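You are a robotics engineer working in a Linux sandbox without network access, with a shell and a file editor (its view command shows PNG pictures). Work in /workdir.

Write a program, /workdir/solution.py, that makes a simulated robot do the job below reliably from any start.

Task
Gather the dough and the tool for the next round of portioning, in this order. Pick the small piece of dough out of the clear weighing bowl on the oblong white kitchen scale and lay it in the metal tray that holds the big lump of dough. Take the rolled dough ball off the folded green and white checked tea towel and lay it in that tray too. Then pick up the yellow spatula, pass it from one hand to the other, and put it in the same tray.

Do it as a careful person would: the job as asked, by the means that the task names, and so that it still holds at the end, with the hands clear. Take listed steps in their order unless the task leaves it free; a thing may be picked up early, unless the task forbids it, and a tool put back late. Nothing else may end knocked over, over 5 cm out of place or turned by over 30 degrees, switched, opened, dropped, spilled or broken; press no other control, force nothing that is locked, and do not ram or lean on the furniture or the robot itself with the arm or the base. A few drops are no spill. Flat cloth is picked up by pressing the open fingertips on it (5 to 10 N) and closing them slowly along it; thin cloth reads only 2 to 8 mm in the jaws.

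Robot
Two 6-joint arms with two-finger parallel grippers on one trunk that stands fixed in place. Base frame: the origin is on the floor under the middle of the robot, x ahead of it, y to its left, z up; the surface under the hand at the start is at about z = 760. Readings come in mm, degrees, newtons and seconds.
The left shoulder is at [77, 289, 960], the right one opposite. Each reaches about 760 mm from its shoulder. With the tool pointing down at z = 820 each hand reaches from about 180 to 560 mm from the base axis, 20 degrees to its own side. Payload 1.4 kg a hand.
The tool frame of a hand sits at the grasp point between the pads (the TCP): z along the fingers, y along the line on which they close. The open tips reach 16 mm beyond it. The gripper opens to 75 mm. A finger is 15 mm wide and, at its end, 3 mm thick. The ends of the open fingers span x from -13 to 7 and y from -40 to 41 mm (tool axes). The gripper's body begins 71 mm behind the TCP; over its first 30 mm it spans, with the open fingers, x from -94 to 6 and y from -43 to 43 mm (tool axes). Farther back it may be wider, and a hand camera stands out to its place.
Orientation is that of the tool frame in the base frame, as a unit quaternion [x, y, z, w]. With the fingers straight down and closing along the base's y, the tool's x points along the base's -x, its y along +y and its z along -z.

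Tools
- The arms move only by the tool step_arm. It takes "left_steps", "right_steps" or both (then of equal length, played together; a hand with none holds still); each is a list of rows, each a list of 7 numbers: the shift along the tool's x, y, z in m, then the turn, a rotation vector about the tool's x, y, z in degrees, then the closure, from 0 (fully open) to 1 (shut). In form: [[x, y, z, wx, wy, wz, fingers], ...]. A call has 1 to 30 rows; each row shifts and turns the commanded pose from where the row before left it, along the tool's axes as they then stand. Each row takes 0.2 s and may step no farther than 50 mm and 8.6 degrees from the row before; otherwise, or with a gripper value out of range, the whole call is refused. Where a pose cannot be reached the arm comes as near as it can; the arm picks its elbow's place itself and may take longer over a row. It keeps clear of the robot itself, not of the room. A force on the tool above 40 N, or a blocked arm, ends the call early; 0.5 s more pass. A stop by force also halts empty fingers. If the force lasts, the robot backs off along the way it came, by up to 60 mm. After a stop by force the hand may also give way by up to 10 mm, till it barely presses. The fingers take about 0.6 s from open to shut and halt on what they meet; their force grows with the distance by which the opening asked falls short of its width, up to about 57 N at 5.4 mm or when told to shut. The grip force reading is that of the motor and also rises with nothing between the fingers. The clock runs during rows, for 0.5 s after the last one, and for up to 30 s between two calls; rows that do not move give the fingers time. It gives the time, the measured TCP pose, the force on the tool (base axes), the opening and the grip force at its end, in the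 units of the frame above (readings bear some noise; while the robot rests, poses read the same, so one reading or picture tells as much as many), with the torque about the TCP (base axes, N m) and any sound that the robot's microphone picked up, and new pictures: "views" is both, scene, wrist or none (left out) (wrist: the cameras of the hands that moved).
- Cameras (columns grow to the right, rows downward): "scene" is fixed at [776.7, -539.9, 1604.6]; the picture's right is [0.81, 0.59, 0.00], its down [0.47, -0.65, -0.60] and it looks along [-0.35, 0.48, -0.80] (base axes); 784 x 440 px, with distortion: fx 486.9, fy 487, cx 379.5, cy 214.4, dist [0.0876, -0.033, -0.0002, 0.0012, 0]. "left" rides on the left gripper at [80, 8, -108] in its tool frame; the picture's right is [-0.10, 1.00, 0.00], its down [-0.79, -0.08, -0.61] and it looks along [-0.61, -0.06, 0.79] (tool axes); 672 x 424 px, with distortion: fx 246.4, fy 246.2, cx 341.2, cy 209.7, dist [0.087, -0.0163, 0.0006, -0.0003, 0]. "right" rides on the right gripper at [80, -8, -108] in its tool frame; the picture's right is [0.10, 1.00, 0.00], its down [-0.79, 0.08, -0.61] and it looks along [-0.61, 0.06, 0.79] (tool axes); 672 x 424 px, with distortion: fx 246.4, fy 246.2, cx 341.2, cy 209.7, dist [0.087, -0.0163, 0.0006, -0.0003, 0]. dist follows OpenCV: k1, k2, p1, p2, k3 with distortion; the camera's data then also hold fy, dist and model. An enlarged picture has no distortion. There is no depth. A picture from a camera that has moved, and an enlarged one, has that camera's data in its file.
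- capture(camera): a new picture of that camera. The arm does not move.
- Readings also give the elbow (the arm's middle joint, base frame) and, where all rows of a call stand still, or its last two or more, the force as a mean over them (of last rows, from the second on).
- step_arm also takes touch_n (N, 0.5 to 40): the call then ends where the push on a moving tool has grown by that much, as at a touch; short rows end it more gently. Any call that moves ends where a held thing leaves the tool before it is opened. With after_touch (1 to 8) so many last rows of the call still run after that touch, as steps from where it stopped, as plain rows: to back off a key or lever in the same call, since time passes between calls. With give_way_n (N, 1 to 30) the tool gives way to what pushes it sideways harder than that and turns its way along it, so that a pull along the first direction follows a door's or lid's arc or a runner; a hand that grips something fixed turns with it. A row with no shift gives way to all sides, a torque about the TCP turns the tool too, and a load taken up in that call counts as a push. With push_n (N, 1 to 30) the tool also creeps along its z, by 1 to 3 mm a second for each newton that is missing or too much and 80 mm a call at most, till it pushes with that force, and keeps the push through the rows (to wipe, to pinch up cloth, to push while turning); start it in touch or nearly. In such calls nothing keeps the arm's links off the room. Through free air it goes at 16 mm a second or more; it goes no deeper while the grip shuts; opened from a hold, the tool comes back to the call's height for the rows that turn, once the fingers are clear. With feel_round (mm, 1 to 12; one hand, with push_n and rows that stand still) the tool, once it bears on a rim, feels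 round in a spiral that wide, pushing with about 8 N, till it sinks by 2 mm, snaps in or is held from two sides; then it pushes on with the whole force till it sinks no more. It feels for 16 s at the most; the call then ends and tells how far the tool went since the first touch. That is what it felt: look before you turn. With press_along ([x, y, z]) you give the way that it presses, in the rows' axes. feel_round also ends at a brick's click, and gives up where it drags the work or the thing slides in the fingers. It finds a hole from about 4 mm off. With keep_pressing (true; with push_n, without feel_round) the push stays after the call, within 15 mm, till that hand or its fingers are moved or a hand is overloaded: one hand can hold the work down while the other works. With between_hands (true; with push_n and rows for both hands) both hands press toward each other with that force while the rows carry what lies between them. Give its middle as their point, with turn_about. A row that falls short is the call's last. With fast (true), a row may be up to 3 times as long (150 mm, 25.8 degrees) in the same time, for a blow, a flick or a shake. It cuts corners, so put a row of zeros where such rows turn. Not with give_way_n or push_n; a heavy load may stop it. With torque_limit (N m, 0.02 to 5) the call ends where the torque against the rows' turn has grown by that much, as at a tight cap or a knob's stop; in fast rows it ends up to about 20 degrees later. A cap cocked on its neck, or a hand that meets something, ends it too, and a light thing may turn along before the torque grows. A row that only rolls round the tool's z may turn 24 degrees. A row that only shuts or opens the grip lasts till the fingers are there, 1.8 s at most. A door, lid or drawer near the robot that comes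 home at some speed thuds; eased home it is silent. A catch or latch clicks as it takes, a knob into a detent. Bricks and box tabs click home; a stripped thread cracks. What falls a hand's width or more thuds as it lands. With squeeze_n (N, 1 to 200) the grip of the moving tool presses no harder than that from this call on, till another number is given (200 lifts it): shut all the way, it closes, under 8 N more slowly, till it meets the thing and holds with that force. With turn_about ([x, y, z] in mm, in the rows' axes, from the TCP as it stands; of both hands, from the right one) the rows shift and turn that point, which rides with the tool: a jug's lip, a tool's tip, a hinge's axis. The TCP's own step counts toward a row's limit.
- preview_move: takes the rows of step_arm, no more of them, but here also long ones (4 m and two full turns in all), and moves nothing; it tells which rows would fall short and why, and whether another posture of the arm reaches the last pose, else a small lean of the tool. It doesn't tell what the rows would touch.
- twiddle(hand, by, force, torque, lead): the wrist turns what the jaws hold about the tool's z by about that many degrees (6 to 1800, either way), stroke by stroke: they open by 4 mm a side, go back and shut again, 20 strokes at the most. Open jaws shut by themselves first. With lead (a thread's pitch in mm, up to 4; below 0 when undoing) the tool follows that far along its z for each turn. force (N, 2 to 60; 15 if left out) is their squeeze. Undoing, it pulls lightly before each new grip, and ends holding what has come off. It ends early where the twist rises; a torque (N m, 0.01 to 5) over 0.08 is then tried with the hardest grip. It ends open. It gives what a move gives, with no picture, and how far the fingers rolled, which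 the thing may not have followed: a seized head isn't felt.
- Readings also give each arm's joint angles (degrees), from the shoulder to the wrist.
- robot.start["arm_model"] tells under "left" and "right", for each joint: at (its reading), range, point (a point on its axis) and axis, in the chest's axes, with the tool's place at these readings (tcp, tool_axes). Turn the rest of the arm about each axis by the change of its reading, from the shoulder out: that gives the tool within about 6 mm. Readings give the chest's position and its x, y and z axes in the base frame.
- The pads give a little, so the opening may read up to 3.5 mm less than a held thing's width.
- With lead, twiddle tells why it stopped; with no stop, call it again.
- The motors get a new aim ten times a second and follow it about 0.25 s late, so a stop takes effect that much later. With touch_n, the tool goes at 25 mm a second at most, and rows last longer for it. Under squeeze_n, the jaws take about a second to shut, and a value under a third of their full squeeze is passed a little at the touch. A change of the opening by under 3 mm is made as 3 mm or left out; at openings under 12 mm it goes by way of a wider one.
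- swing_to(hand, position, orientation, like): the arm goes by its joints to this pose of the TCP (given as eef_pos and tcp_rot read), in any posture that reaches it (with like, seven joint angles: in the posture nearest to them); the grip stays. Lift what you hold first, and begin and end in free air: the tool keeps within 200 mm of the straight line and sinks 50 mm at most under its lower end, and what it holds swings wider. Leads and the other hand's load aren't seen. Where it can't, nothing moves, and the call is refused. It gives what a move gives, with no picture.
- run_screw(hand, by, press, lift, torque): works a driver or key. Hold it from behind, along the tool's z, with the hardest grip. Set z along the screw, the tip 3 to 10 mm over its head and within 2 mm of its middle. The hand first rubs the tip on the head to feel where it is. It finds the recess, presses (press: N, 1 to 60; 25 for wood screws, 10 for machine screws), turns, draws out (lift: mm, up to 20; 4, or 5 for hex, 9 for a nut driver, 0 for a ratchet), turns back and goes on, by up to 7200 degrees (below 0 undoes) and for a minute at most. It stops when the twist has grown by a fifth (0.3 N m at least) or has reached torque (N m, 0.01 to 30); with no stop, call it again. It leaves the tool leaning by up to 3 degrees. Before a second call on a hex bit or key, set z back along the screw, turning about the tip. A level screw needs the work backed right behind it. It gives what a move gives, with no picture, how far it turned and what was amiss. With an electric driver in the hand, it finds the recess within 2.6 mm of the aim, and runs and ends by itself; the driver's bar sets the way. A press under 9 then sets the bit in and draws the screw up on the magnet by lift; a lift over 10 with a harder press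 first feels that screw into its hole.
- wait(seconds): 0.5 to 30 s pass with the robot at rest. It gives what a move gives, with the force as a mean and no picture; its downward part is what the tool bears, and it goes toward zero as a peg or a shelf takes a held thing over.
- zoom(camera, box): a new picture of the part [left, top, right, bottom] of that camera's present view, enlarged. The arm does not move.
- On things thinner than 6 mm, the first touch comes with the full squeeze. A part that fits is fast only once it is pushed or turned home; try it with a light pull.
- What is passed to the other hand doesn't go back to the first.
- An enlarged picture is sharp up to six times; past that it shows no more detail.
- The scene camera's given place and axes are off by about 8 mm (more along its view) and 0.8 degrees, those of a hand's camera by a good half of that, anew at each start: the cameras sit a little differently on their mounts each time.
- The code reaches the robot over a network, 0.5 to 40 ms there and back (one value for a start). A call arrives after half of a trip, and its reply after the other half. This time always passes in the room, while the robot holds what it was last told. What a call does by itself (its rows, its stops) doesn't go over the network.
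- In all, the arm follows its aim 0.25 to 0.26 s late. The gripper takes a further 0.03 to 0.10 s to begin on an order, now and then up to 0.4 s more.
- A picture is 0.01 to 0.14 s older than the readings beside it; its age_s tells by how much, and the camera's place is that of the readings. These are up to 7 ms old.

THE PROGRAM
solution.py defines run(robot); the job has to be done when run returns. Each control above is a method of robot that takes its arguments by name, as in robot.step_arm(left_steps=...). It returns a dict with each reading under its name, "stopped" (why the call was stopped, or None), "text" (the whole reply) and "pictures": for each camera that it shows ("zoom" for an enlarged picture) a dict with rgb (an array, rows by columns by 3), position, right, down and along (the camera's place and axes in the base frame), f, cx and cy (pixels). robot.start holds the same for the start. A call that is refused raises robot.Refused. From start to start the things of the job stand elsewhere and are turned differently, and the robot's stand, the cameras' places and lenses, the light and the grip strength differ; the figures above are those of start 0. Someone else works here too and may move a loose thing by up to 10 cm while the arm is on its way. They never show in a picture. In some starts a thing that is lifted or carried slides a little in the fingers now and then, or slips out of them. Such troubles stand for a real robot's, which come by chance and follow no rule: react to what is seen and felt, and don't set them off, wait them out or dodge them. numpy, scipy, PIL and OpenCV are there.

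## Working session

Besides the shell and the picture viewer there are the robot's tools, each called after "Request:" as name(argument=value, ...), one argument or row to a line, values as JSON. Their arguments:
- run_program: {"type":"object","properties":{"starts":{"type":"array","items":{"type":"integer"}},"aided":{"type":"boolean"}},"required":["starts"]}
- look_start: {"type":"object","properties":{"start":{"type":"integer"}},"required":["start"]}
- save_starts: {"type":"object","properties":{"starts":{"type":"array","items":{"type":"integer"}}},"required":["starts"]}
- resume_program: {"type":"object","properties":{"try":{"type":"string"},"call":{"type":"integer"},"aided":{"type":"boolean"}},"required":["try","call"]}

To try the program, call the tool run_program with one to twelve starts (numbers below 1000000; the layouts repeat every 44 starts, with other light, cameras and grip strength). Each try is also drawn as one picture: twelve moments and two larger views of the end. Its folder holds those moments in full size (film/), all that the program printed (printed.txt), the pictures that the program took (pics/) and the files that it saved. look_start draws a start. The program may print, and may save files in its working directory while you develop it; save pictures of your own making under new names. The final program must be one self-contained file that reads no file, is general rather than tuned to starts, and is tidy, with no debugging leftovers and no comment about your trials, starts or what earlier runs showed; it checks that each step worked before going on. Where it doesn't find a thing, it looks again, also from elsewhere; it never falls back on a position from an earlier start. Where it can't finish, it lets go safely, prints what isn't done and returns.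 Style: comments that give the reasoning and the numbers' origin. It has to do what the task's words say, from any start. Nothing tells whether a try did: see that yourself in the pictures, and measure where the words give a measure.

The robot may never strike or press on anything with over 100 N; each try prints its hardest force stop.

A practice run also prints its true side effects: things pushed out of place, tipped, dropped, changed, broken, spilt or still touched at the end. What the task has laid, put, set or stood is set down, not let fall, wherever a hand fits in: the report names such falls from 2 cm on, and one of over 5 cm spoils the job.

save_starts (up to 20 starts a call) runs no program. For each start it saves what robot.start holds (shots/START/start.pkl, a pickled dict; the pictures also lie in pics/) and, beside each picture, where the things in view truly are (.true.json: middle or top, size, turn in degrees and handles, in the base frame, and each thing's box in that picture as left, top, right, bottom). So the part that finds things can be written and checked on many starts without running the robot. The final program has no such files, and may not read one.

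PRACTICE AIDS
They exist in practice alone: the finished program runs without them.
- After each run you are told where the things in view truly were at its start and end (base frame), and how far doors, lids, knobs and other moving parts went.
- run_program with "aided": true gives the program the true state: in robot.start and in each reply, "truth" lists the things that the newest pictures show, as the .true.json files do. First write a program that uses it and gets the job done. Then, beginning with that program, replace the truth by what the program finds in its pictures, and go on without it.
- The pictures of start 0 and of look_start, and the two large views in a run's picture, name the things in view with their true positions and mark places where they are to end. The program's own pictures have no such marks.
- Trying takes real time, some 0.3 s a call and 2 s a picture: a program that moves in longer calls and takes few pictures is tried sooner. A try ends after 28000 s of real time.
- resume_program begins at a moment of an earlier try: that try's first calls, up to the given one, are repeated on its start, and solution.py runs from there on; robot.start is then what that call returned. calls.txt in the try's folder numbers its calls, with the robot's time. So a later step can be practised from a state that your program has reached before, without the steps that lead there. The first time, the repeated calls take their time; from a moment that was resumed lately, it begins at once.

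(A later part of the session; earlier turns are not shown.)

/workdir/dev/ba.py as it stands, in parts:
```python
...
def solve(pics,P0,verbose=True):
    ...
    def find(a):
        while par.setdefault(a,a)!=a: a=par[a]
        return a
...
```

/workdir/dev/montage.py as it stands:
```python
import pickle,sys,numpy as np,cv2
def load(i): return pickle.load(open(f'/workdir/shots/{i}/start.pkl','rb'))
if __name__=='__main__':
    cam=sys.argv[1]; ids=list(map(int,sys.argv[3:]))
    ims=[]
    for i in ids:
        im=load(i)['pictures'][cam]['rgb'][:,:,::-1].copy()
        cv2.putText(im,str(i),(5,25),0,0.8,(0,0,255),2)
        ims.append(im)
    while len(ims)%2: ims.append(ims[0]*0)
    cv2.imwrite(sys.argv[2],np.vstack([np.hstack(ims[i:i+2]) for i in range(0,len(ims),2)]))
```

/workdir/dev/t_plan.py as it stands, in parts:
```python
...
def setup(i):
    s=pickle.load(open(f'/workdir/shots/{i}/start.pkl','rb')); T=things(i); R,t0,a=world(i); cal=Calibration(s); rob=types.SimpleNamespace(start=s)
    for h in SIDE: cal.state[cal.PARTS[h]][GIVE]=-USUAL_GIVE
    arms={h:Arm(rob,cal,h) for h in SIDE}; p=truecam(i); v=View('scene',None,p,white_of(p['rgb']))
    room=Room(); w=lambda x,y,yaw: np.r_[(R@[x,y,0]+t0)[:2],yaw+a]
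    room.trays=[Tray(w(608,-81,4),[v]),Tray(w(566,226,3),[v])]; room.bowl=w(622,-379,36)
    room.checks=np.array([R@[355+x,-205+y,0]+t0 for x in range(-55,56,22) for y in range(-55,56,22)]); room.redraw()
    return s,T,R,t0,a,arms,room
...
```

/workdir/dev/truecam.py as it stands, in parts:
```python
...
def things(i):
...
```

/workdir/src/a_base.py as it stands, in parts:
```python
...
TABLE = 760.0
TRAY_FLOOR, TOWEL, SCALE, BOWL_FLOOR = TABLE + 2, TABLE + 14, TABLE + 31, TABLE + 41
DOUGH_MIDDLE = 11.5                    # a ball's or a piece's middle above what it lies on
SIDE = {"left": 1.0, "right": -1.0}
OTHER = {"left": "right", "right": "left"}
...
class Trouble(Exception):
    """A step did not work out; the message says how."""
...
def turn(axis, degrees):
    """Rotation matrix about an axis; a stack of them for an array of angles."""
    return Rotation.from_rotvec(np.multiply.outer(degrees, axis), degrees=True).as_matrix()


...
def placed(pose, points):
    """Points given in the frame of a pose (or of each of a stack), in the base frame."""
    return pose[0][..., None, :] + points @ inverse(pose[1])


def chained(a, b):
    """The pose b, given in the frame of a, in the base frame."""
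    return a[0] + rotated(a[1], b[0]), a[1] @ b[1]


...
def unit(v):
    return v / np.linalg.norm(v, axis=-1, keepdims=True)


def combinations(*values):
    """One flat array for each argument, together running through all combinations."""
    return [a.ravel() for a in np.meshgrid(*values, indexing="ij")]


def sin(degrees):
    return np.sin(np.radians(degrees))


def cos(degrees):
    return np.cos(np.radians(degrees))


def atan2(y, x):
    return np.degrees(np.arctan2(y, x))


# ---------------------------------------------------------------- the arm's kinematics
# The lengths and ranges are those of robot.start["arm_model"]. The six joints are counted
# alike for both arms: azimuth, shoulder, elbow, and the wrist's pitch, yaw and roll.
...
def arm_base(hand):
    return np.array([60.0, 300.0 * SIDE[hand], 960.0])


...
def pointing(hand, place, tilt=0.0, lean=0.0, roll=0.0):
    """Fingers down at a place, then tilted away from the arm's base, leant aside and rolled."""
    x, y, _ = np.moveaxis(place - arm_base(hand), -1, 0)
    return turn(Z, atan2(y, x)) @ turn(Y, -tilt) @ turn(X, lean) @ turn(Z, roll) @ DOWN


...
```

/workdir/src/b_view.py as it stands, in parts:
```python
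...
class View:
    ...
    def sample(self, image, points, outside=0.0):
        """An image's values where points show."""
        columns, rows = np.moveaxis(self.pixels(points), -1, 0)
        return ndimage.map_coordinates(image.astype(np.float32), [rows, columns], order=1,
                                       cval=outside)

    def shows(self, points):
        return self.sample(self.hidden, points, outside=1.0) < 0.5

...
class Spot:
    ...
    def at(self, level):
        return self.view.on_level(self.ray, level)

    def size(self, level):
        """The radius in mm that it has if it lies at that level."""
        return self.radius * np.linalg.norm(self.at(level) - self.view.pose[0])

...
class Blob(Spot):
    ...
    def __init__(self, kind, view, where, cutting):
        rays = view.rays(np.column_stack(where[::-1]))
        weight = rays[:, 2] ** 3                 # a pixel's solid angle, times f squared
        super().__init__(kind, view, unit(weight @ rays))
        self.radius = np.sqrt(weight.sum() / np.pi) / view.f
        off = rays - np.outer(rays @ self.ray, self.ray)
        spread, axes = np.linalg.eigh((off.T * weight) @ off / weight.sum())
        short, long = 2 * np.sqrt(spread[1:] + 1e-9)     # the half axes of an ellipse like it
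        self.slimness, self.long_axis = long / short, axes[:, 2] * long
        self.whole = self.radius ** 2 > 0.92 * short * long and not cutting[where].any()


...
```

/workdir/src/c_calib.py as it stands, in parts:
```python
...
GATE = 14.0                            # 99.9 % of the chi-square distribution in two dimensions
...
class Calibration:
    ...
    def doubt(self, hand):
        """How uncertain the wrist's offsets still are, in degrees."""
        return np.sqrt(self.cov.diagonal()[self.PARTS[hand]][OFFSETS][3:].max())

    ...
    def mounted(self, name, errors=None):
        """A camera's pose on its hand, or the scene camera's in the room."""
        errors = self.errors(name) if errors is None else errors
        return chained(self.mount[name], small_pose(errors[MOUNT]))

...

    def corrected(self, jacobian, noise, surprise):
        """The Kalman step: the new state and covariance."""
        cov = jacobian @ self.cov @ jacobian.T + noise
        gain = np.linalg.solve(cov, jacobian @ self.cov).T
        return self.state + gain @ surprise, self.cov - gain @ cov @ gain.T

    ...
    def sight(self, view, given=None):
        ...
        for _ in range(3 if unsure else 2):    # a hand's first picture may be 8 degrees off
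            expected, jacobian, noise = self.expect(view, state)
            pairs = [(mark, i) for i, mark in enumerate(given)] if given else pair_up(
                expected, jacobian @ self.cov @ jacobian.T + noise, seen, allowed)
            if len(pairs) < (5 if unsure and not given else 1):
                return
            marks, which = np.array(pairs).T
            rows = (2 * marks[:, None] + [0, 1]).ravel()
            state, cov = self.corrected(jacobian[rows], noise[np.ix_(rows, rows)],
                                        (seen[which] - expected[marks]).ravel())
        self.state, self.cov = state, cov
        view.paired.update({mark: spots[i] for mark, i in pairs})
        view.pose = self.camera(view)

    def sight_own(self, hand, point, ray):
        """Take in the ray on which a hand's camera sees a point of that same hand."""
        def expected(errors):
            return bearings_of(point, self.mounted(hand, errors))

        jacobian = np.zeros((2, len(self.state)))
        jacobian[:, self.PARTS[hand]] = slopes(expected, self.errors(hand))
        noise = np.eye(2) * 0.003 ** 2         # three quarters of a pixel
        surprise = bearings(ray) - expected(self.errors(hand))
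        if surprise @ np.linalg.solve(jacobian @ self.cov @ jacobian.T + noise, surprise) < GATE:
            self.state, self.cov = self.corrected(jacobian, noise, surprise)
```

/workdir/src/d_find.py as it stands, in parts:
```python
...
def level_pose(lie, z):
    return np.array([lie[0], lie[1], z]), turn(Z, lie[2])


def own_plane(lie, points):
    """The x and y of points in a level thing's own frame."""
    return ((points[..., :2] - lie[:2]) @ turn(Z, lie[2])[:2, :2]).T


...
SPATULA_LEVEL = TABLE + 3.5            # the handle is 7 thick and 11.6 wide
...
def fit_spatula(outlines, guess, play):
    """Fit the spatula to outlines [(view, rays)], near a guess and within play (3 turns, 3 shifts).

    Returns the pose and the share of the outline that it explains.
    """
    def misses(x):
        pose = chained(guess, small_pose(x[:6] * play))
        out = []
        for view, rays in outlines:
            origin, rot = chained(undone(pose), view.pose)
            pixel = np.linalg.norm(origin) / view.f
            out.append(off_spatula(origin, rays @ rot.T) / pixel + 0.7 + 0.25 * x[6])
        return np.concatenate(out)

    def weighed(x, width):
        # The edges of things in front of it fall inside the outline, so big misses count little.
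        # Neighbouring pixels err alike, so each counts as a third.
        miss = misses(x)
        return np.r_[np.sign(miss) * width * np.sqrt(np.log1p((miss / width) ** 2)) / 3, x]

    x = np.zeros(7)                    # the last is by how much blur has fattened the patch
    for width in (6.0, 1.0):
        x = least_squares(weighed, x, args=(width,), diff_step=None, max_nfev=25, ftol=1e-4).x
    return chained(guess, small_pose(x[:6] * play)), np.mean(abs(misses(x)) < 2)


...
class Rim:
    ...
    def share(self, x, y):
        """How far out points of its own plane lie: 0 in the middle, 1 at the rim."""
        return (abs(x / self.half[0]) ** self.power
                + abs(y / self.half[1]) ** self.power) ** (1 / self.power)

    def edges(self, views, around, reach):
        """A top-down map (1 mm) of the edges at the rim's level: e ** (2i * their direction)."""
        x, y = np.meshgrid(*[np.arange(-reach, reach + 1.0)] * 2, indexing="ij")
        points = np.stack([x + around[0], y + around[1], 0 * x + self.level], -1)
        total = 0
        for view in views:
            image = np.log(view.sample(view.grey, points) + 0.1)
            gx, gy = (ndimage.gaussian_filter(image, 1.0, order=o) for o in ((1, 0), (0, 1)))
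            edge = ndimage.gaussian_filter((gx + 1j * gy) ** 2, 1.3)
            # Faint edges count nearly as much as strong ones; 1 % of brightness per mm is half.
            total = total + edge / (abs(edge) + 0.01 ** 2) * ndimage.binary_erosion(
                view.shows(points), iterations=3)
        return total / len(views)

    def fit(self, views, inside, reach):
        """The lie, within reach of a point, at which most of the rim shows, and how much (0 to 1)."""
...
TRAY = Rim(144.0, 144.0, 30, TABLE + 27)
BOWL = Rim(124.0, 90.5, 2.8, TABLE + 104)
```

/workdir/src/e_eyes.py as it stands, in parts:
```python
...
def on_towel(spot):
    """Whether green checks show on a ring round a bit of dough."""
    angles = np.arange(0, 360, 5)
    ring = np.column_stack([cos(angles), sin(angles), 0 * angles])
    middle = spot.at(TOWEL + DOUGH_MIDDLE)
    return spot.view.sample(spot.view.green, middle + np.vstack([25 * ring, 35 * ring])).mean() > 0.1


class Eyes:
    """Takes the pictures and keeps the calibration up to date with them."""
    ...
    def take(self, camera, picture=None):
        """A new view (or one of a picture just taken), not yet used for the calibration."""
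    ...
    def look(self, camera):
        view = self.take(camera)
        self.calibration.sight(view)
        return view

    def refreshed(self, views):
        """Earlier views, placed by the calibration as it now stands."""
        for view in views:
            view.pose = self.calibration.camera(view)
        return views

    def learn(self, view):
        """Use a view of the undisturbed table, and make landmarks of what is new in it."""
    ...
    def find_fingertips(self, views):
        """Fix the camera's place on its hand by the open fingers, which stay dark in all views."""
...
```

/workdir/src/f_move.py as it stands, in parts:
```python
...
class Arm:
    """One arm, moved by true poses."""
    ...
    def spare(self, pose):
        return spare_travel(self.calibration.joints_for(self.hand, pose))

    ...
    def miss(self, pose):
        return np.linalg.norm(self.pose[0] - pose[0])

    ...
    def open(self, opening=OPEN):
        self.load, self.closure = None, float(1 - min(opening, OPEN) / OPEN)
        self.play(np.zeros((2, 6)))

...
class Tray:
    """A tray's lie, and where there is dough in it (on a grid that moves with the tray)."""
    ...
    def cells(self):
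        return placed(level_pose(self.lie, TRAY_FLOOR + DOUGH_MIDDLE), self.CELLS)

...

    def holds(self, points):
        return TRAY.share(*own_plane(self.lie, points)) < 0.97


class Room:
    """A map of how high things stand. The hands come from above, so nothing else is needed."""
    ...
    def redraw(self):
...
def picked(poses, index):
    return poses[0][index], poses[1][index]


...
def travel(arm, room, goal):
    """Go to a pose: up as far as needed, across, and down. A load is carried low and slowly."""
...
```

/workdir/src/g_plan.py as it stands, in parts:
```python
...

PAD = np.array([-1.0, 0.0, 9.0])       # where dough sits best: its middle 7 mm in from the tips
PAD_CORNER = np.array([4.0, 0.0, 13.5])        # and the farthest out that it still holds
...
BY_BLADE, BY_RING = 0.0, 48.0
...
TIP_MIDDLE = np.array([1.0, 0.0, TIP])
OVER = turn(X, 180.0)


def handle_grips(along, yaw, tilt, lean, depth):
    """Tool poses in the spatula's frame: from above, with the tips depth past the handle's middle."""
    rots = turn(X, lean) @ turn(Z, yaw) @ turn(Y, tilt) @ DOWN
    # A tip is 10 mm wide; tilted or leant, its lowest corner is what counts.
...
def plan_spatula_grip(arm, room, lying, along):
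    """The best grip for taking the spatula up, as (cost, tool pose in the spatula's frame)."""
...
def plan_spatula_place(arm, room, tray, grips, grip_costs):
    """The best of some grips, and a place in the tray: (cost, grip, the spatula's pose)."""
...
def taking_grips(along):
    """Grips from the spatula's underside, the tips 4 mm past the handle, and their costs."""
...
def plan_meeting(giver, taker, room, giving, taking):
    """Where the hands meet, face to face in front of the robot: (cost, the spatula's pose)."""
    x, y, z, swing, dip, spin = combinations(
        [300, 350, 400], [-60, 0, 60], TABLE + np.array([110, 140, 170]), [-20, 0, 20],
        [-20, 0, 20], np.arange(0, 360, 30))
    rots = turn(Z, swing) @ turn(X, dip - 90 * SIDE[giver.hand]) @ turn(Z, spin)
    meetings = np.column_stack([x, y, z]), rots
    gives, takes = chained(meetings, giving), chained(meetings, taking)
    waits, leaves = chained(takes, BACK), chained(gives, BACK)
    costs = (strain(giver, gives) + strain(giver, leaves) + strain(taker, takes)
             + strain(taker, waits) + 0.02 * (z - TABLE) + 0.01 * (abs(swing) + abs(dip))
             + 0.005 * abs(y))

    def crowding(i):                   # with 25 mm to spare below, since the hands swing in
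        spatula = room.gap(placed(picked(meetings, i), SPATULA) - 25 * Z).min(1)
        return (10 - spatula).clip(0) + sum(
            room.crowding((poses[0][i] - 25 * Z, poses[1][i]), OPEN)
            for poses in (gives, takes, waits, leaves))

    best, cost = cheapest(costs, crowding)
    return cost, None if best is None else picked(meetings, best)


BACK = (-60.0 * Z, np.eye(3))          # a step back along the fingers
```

View /workdir/dev/m1.png

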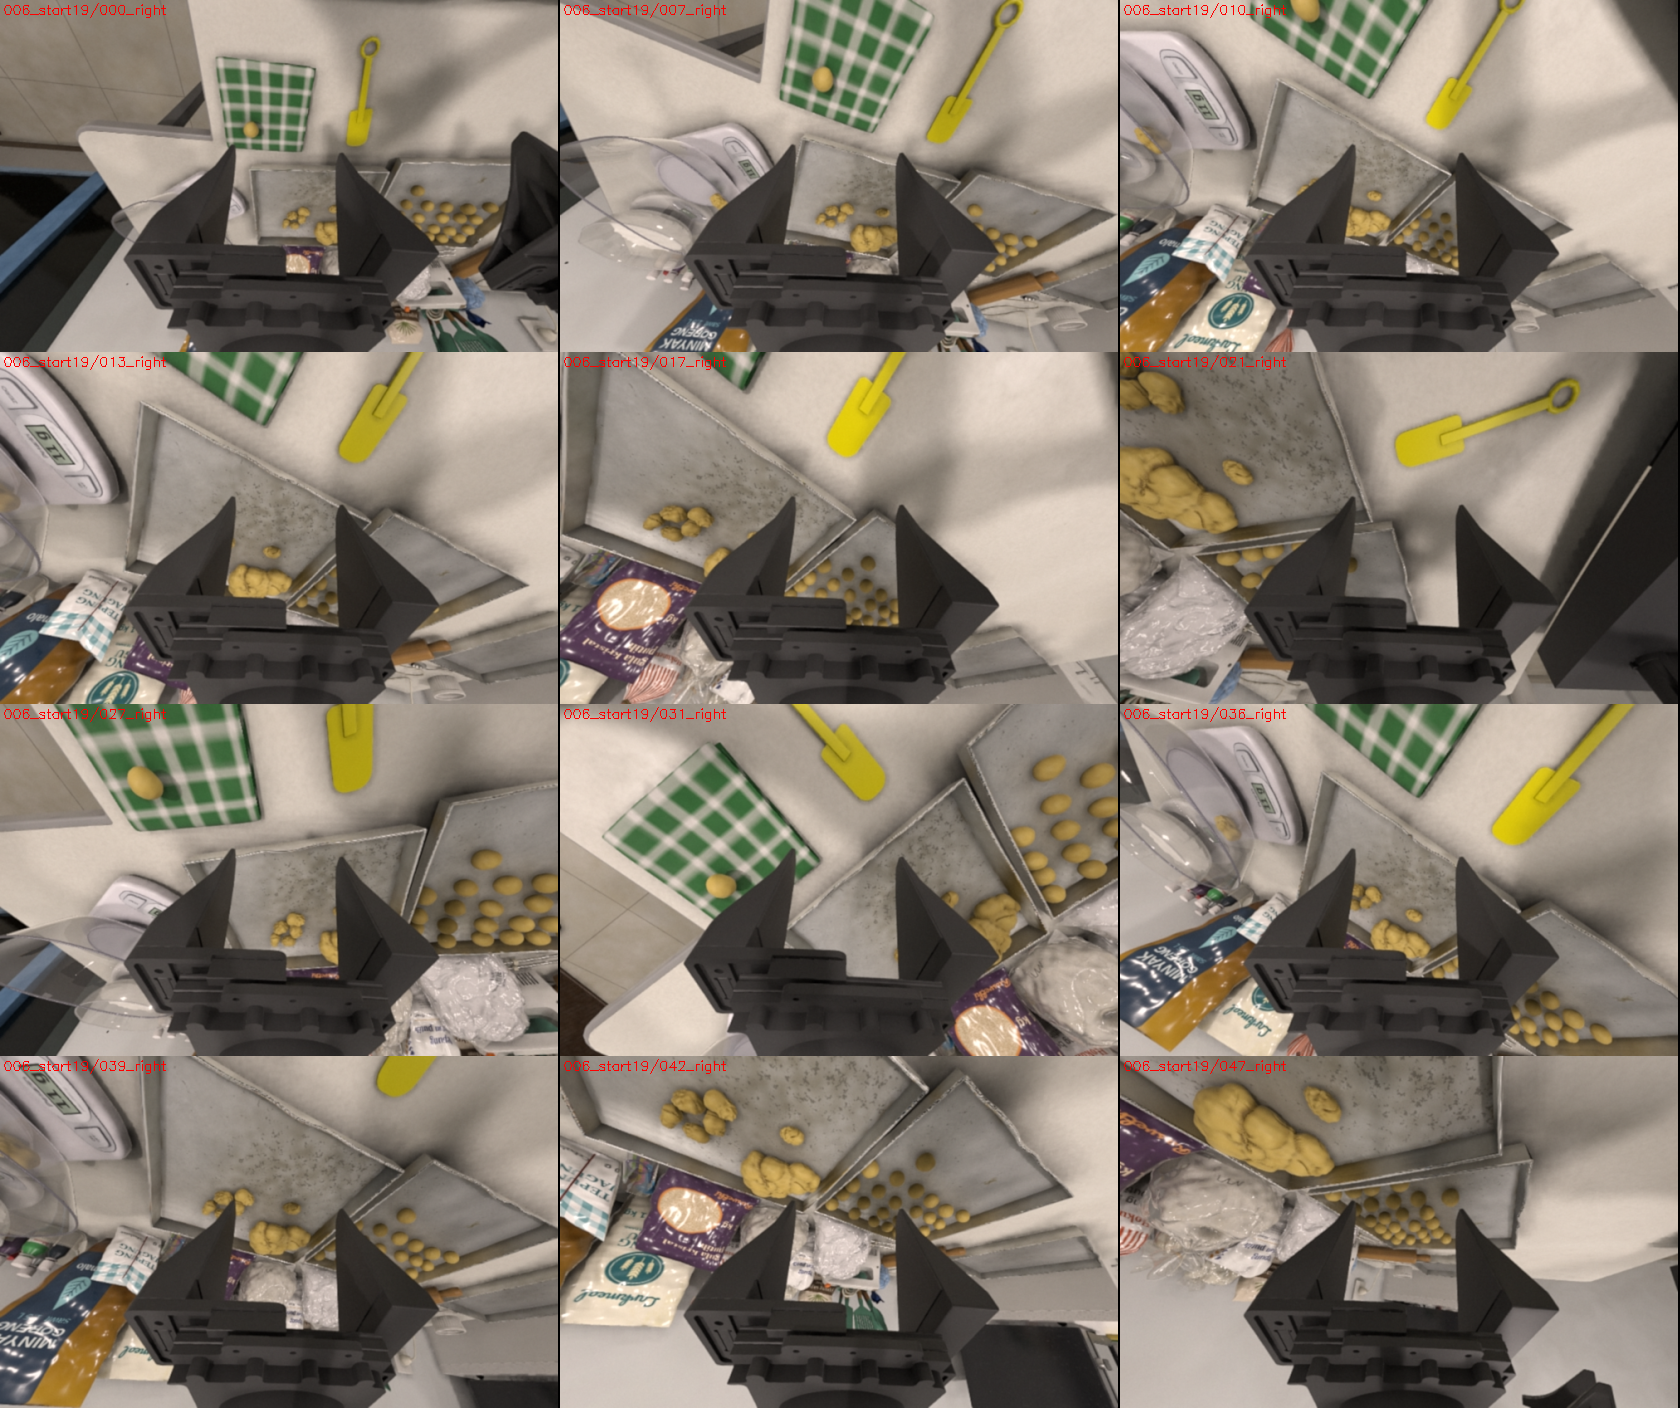

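```bash
cd /workdir && python - <<'EOF'
import re
def sub(f,a,b,n=1):
    t=open(f).read(); assert t.count(a)>=1,(f,a); open(f,'w').write(t.replace(a,b) if n==0 else t.replace(a,b,n))
# blobs know whether they are cut
sub('src/b_view.py','''        self.whole = self.radius ** 2 > 0.92 * short * long and not cutting[where].any()''',
'''        self.cut = cutting[where].any()
        self.whole = self.radius ** 2 > 0.92 * short * long and not self.cut''')
# gate for given pairs
sub('src/c_calib.py','''            state, cov = self.corrected(jacobian[rows], noise[np.ix_(rows, rows)],
                                        (seen[which] - expected[marks]).ravel())
''','''            step = jacobian[rows], noise[np.ix_(rows, rows)], (seen[which] - expected[marks]).ravel()
            if given and not self.plausible(*step):
                return
            state, cov = self.corrected(*step)
''')
sub('src/c_calib.py','''    def corrected(self, jacobian, noise, surprise):''','''    def plausible(self, jacobian, noise, surprise):
        cov = jacobian @ self.cov @ jacobian.T + noise
        return surprise @ np.linalg.solve(cov, surprise) < GATE * len(surprise) / 2

    def corrected(self, jacobian, noise, surprise):''')
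sub('src/c_calib.py','''        if surprise @ np.linalg.solve(jacobian @ self.cov @ jacobian.T + noise, surprise) < GATE:''','''        if self.plausible(jacobian, noise, surprise):''')
sub('src/d_find.py',' diff_step=None,','')
# rim: average over the views that show a place, score over the part that shows
sub('src/d_find.py','''        total = 0
        for view in views:''','''        total, count = 0, 0
        for view in views:''')
sub('src/d_find.py','''            total = total + edge / (abs(edge) + 0.01 ** 2) * ndimage.binary_erosion(
                view.shows(points), iterations=3)
        return total / len(views)
''','''            shown = ndimage.binary_erosion(view.shows(points), iterations=3)
            total, count = total + shown * edge / (abs(edge) + 0.01 ** 2), count + shown
        return total / np.maximum(count, 1)
''')
sub('src/f_move.py','''    def holds(self, points):''','''    def stocked(self, point):
        """Whether there was dough at a point when stock was last taken."""
        return (np.linalg.norm((self.cells()[self.filled] - point)[:, :2], axis=1) < 6).any()

    def holds(self, points):''')
sub('src/g_plan.py','''

BACK = (-60.0 * Z, np.eye(3))          # a step back along the fingers
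''','')
sub('src/g_plan.py','''OVER = turn(X, 180.0)
''','''OVER = turn(X, 180.0)


def backed(poses, distance):
    return poses[0] - distance * poses[1][..., 2], poses[1]
''')
sub('src/g_plan.py','chained(takes, BACK), chained(gives, BACK)','backed(takes, 60), backed(gives, 60)')
sub('src/g_plan.py','''PAD = np.array([-1.0''','''def plan_look(arm, own_view, points, level, tilts, lean=0.0, roll=0.0):
    """The pose at a level from which a hand's camera sees points best: many, near, from above.

    The hand stays on this side of the points, since tall packets stand behind the things.
    """
    farthest = np.median(np.linalg.norm((points - arm_base(arm.hand))[:, :2], axis=1))
    azimuth, out, tilt = combinations(np.arange(-75, 76, 5), np.arange(200, max(farthest, 260), 20),
                                      tilts)
    places = arm_base(arm.hand) * [1, 1, 0] + np.column_stack(
        [out * cos(azimuth), out * sin(azimuth), level + 0 * out])
    poses = places, pointing(arm.hand, places, tilt, lean, roll)
    cameras = chained(poses, arm.calibration.mounted(arm.hand))
    away = points - cameras[0][:, None]
    shown = own_view.shows(placed(own_view.pose, 0.85 * Z + unit(away @ cameras[1]) * 5))
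    worth = (shown * -away[..., 2] / (away ** 2).sum(-1)).sum(1)
    allowed = (arm.spare(poses) > 3) & ((places[:, 0] > 240) | (abs(places[:, 1]) > 480))
    return picked(poses, np.where(allowed, worth, -1).argmax())


PAD = np.array([-1.0''')
sub('src/g_plan.py','''    shown = own_view.shows(placed(own_view.pose, 0.85 * Z + unit(away @ cameras[1]) * 5))
''','''    shown = own_view.shows(placed(own_view.pose, away @ cameras[1]))
''')
EOF
cat > src/h_bench.py <<'EOF'


# ---------------------------------------------------------------- getting to know the table

# Level, tilts, lean and roll of the looks that calibrate a hand. They differ in every wrist joint,
# and keep the tips 60 mm above the bowl, the tallest thing within reach.
STANCES = [(TABLE + 210, (0, 10), 0, 0), (TABLE + 180, (20, 30), 15, 45),
           (TABLE + 180, (10, 20, 30), -15, -45), (TABLE + 240, (20, 30, 40), 0, 0),
           (TABLE + 180, (0, 10, 20), 0, 80), (TABLE + 180, (0, 10, 20), 0, -80)]


class Bench:
    """The arms, the cameras and what is known about the table."""

    def __init__(self, robot):
        self.calibration = Calibration(robot.start)
        self.arms = {hand: Arm(robot, self.calibration, hand) for hand in SIDE}
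        self.eyes = Eyes(robot, self.calibration, self.arms)
        self.room, self.tray = Room(), None
        self.first = {name: self.eyes.take(name, picture)
                      for name, picture in robot.start["pictures"].items()}
        self.views = []                # those of the survey

    def other(self, arm):
        return self.arms[OTHER[arm.hand]]

    def park(self, *arms):
        """Out to the side and up: clear of the other arm's way and of the scene camera's view."""
        for arm in arms:
            place = arm_base(arm.hand) + [163, 163 * SIDE[arm.hand], 60]
            if arm.miss((place, None)) > 30:
                travel(arm, self.room, (place, pointing(arm.hand, place)))

    def move(self, arm, pose):
        self.park(self.other(arm))
        travel(arm, self.room, pose)

    def overview(self):
        self.park(*self.arms.values())
        return self.eyes.look("scene")

    def look_at(self, arm, place, radius):
        """A view from above of a place, and as far as possible of a circle round it."""
        points = place + np.vstack([radius * CIRCLE, 30 * CIRCLE, 15 * CIRCLE])
        self.move(arm, plan_look(arm, self.first[arm.hand], points, TABLE + 165, range(0, 51, 10)))
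        return self.eyes.look(arm.hand)

    def look_round(self, near=None):
        """Views from one place after another, for as long as they are asked for."""
        yield self.overview()
        sweep = [(arm, arm_base(arm.hand) * [1, 1, 0] + [out * cos(a), out * sin(a), TABLE])
                 for arm in self.arms.values() for out in (330, 560) for a in (-60, -20, 20, 60)]
        if near is not None:
            sweep.sort(key=lambda stop: np.linalg.norm(stop[1] - near))
            sweep = [(sweep[0][0], near)] + sweep[:5]
        for arm, place in sweep:
            yield self.look_at(arm, place, 130)

    def calibrate(self):
        """Let each hand look at the landmarks until its errors are known."""
        self.park(*self.arms.values())
        self.views.append(self.eyes.take("scene"))
        self.eyes.learn(self.views[0])
        if len(self.calibration.marks) < 5:
            raise Trouble("the scene camera shows neither the towel nor the dough balls")
        for hand, arm in self.arms.items():
            views, fresh = [], [self.first[hand]]
            for stance in STANCES:
                self.move(arm, plan_look(arm, self.first[hand], self.calibration.marks, *stance))
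                fresh.append(self.eyes.take(hand))
                if not views and len(fresh) < 4:
                    continue
                if not views:
                    self.eyes.find_fingertips(fresh)
                for view in sorted(fresh, key=lambda v: -sum(spot.whole for spot in v.spots)):
                    self.eyes.learn(view)
                views, fresh = views + fresh, []
                if sum(len(view.paired) >= 5 for view in views) >= 3:
                    break
            if self.calibration.doubt(hand) > 2.5:
                raise Trouble(f"the {hand} hand's camera recognises nothing on the table")
            self.views += views
        self.eyes.refreshed(self.views)

    def search(self, what, find):
        """What find(views) makes of the survey's views, with more of them if it needs more."""
        more = self.look_round()
        while (found := find(self.views)) is None:
            self.views.append(next(more, None))
            if self.views[-1] is None:
                raise Trouble(f"{what} is nowhere to be seen")
        return found

    def survey(self):
        self.calibrate()
        self.tray = self.search("the tray with the lump of dough", find_work_tray)
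        self.room.trays = [self.tray]
        marks, kinds = self.calibration.marks, np.array(self.calibration.kinds)
        balls = marks[(kinds == "dough") & (marks[:, 2] < TOWEL + 5) & ~self.tray.holds(marks)]
        if len(balls) > 3:
            self.room.trays += filter(None, [find_tray(self.views, np.median(balls, 0))])
        self.room.checks = marks[kinds == "check"]
        self.room.redraw()

    def loose_dough(self, view):
        """The bits of dough in a view that are no part of a tray's stock, as (blob, middle)."""
        for blob in view.spots:
            if blob.kind != "dough":
                continue
            middle, bowl = blob.at(BOWL_FLOOR + DOUGH_MIDDLE), self.room.bowl
            if bowl is None or BOWL.share(*own_plane(bowl, middle)) > 0.8:
                middle = blob.at((TOWEL if on_towel(blob) else TRAY_FLOOR) + DOUGH_MIDDLE)
            # A ball's radius is 13 mm, a piece's 11 to 16 by the side from which it is seen.
            if 8 < blob.size(middle[2]) < 21 and not any(
                    tray.stocked(middle) for tray in self.room.trays):
                yield blob, middle

    def find_bowl(self, views):
        """The bowl's lie, and the place of the piece of dough in it."""
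        places = []
        for view in views:
            for blob, _ in self.loose_dough(view):
                place = blob.at(BOWL_FLOOR + DOUGH_MIDDLE)
                if (not on_towel(blob) and np.linalg.norm(place[:2]) < 900
                        and not any(t.holds(blob.at(TRAY_FLOOR + DOUGH_MIDDLE)) for t in self.room.trays)
                        and all(np.linalg.norm(place - other) > 30 for other, _ in places)):
                    places.append((place, view))
        fits = [(*BOWL.fit([view], place, 85), place) for place, view in places]
        lie, score, place = max(fits, key=lambda fit: fit[1], default=(None, 0, None))
        return (lie, place) if score > 0.3 else None

    def find_ball(self, views):
        return next((middle for view in views for blob, middle in self.loose_dough(view)
                     if on_towel(blob)), None)

    def tray_has_moved(self, views):
        """Check the work tray's lie, and follow it if its rim shows clearly better elsewhere."""
        stayed = TRAY.fit(views, self.tray.lie, 4)[1]
        lie, score = TRAY.fit(views, self.tray.lie, 110)
        if score < max(0.35, 1.5 * stayed):
            return False
        # The tray is square, so its yaw is only found to within a quarter turn.
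        self.tray.lie = np.r_[lie[:2], self.tray.lie[2] + (lie[2] - self.tray.lie[2] + 45) % 90 - 45]
        self.room.redraw()
        return True


def find_tray(views, inside):
    """The tray round a point. A true rim scores over 0.5, chance edges under 0.4."""
    for view in views:
        lie, score = TRAY.fit([view], inside, 125)
        if score > 0.42:
            return Tray(lie, views)
    return None


def find_work_tray(views):
    """The tray round the lump, the only dough that covers a disc of 20 mm radius in all views."""
    x, y = np.meshgrid(np.arange(50.0, 900, 3), np.arange(-800.0, 800, 3))
    points = np.stack([x, y, 0 * x + TRAY_FLOOR + 15], -1)
    shown = np.array([view.shows(points) for view in views])
    dough = np.array([view.sample(ndimage.binary_closing(view.dough, iterations=2), points)
                      for view in views]) * shown
    radii = 3 * ndimage.distance_transform_edt((dough.sum(0) > 0.75 * shown.sum(0))
                                               & (shown.sum(0) >= 2))
    return find_tray(views, points[radii == radii.max()][0]) if radii.max() > 20 else None
EOF
python - <<'EOF'
def sub(f,a,b):
    t=open(f).read(); assert t.count(a)==1,(f,a); open(f,'w').write(t.replace(a,b))
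sub('/workdir/src/a_base.py','''    return np.degrees(np.arctan2(y, x))
''','''    return np.degrees(np.arctan2(y, x))


CIRCLE = turn(Z, np.arange(0.0, 360, 10)) @ X
''')
sub('/workdir/src/e_eyes.py','''    angles = np.arange(0, 360, 5)
    ring = np.column_stack([cos(angles), sin(angles), 0 * angles])
    middle = spot.at(TOWEL + DOUGH_MIDDLE)
    return spot.view.sample(spot.view.green, middle + np.vstack([25 * ring, 35 * ring])).mean() > 0.1
''','''    rings = spot.at(TOWEL + DOUGH_MIDDLE) + np.vstack([25 * CIRCLE, 30 * CIRCLE, 35 * CIRCLE])
    return spot.view.sample(spot.view.green, rings).mean() > 0.1
''')
EOF
cat > dev/t_spplan.py <<'EOF'
from t_plan import *
for i in (list(map(int,sys.argv[1:])) or range(40)):
    s,T,R,t0,a,arms,room=setup(i); t=time.time(); o=[]
    sp=T['spatula']; lying=level_pose([*sp['centre'][:2],sp['yaw']+180],SPATULA_LEVEL)
    for g in SIDE:
        for first,second in ((BY_BLADE,BY_RING),(BY_RING,BY_BLADE)):
            c1,giving=plan_spatula_grip(arms[g],room,lying,first)
            c2,taking,pl=plan_spatula_place(arms[OTHER[g]],room,room.trays[0],*taking_grips(second))
            c3=plan_meeting(arms[g],arms[OTHER[g]],room,giving,taking)[0] if np.isfinite(c1+c2) else np.inf
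            o+=[g[0],'%4.1f %4.1f %4.1f |'%(c1,c2,c3)]
    print('%2d'%i,*o,round(time.time()-t,1),flush=True)
EOF
python dev/build.py && cd dev && python t_spplan.py
```

```text
 0 l  0.0  0.0  7.9 | l  0.0  0.4  8.1 | r  0.0  2.6  6.3 | r  0.0 26.3  3.9 | 0.7
 1 l  0.0  0.0  8.1 | l  0.2  0.4  inf | r  0.0  2.6  inf | r  0.2 26.3  3.3 | 0.8
 2 l  0.0  0.0  7.9 | l  0.0  0.4  8.1 | r  0.0  2.6  inf | r  0.0 26.3  3.7 | 0.9
 3 l  0.0  0.0  8.1 | l  0.0  0.4  7.7 | r  0.0  2.6  6.3 | r  0.0 26.3  3.9 | 0.6
 4 l  0.0  2.0  6.3 | l  0.0  2.0  5.6 | r  0.0  inf  inf | r  0.0  inf  inf | 0.7
 5 l  0.0  inf  inf | l  0.0  inf  inf | r  1.7  0.0  8.6 | r  0.9  0.0 15.5 | 0.6
 6 l  0.0  0.0  7.9 | l  0.0  0.4  8.1 | r  0.0  2.6  6.3 | r  0.0 26.3  3.9 | 0.7
 7 l  0.0  inf  inf | l  0.0  inf  inf | r  3.9 12.2  inf | r  4.7 26.1  inf | 0.5
 8 l  0.0  0.0  8.1 | l  0.0  0.0  7.8 | r  0.0  inf  inf | r  0.0  inf  inf | 0.8
 9 l  0.0  0.0  8.1 | l  0.0  0.0 20.7 | r  0.0  inf  inf | r  0.0  inf  inf | 0.6
10 l  0.0  3.1  6.3 | l  0.0  3.2  5.6 | r  0.0 14.3  4.1 | r  0.0  inf  inf | 0.6
11 l  0.0  0.0  7.9 | l  0.0  0.4  8.1 | r  0.0  2.6  inf | r  0.0 26.3  3.7 | 0.8
12 l  0.0  0.0  7.9 | l  0.0  0.4  7.4 | r  1.8  2.6  5.2 | r  1.0 26.3 18.0 | 0.9
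13 l  0.2  0.0  7.1 | l 89.4  0.0  4.1 | r  0.8  inf  inf | r 88.8  inf  inf | 0.7
14 l  0.0  3.1  inf | l  0.2  3.2  4.2 | r  0.2 14.8  5.5 | r  1.0  inf  inf | 0.6
15 l  0.0  0.0  7.9 | l  0.0  0.4  7.4 | r  0.0  2.6  6.3 | r  0.0 26.3  3.9 | 0.7
16 l  0.0  0.0  8.1 | l  0.0  0.0 15.5 | r  0.0  inf  inf | r  0.0  inf  inf | 0.6
17 l  0.0 21.8  3.9 | l  0.0 43.0  3.6 | r  0.0  inf  inf | r  0.0  inf  inf | 0.6
18 l  0.0  0.0  7.9 | l  0.0  0.4  7.4 | r  0.0  2.6  inf | r  0.0 26.3  3.7 | 0.7
19 l  0.0  0.0  8.1 | l  0.0  0.4  7.7 | r  0.0  2.6  inf | r  0.0 26.3  3.7 | 0.7
20 l  0.0  0.0  7.9 | l  0.0  0.4  8.1 | r  0.0  2.6  6.3 | r  0.0 26.3  3.9 | 0.6
21 l  0.0  2.0  6.3 | l  0.0  2.0  4.5 | r  0.0  inf  inf | r  0.0  inf  inf | 0.6
22 l  0.0  0.0  7.9 | l  0.2  0.0  inf | r  0.0  inf  inf | r  0.0  inf  inf | 0.5
23 l  0.0  0.0  8.1 | l  0.0  0.0  7.8 | r  0.7  inf  inf | r  1.4  inf  inf | 0.6
24 l  0.0  0.0  8.1 | l  0.0  0.4  inf | r  0.0  2.6  6.3 | r  0.5 26.3  3.7 | 0.7
25 l  0.0  inf  inf | l  0.0  inf  inf | r  0.0  0.0  8.1 | r  0.0  0.0  7.8 | 0.6
26 l  0.0  0.0  8.1 | l  0.5  0.4  inf | r  0.0  2.6  inf | r  0.5 26.3  3.3 | 0.8
27 l  0.0  0.0  8.1 | l  0.0  0.4  7.7 | r  0.0  2.6  6.3 | r  0.2 26.3  3.9 | 0.7
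28 l  0.0  0.0  7.9 | l  0.0  0.0  6.4 | r  0.0  inf  inf | r  0.0  inf  inf | 0.6
29 l  0.0  0.0  8.1 | l  0.0  0.0  7.8 | r  0.0  inf  inf | r  0.0  inf  inf | 0.6
30 l  0.0  0.0  8.1 | l  0.0  0.4  inf | r  0.0  2.6  inf | r  0.0 26.3  3.7 | 0.9
31 l  1.0  0.0  4.5 | l  2.0  0.4  5.2 | r  0.0  2.6  inf | r  0.8 26.3  3.2 | 0.8
32 l  0.0  inf  inf | l  0.0  inf  inf | r  3.4  0.0  inf | r  0.2  0.0  inf | 0.6
33 l  0.0  0.0  8.1 | l  0.0  0.4  inf | r  0.0  2.6  6.3 | r  0.0 26.3  3.7 | 0.9
34 l  0.6  0.0  8.6 | l  2.2  0.0  inf | r  0.0  inf  inf | r  0.5  inf  inf | 1.0
35 l  0.0  1.6  inf | l  0.0  1.0  8.8 | r  0.0  inf  inf | r  0.0  inf  inf | 0.8
36 l  0.0  0.0  7.9 | l  0.0  0.0  inf | r  0.0  inf  inf | r  0.0  inf  inf | 0.5
37 l  0.0  0.0  7.9 | l  0.0  0.4  8.1 | r  0.0  2.6  6.3 | r  0.0 26.3  3.9 | 0.7
38 l  0.0  0.0  8.1 | l  0.0  0.4  7.7 | r  0.0  2.6  inf | r  0.0 26.3  3.7 | 0.8
39 l  0.6  0.0  8.6 | l  0.0  0.0 15.5 | r  0.0  inf  inf | r  0.0  inf  inf | 0.7
```

```bash
cd /workdir/dev && cat > t_geo.py <<'EOF'
from t_plan import *
for i in range(40):
    s,T,R,t0,a,arms,room=setup(i); c=room.trays[0].lie; p=np.array(T['dough piece']['centre'])
    print(i,'turn',a,'tray',c,'dist',[round(np.linalg.norm(c[:2]-arm_base(h)[:2])) for h in SIDE],'piece',p[:2],[round(np.linalg.norm(p[:2]-arm_base(h)[:2])) for h in SIDE]) if min(np.linalg.norm(c[:2]-arm_base(h)[:2]) for h in SIDE)>595 or min(np.linalg.norm(p[:2]-arm_base(h)[:2]) for h in SIDE)>600 else 0
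EOF
python t_geo.py; python montage.py scene m1.png 7 17 5 25
```

```text
4 turn 0.0 tray [658. -81.   4.] dist [709, 637] piece [ 693. -336.] [897, 634]
5 turn 45.0 tray [558. 374.  49.] dist [503, 838] piece [763. 218.] [708, 873]
7 turn 0.0 tray [708. 119.   4.] dist [673, 772] piece [ 743. -136.] [810, 702]
10 turn 0.0 tray [658. -31.   4.] dist [683, 656] piece [ 693. -286.] [863, 633]
14 turn 0.0 tray [658. -31.   4.] dist [683, 656] piece [ 693. -286.] [863, 633]
17 turn 0.0 tray [708. -81.   4.] dist [752, 684] piece [ 743. -336.] [933, 684]
21 turn 0.0 tray [658. -81.   4.] dist [709, 637] piece [ 693. -336.] [897, 634]
25 turn 45.0 tray [522. 338.  49.] dist [463, 787] piece [727. 182.] [677, 823]
32 turn 45.0 tray [558. 374.  49.] dist [503, 838] piece [763. 218.] [708, 873]
35 turn 0.0 tray [ 658. -131.    4.] dist [737, 621] piece [ 693. -386.] [933, 639]
```

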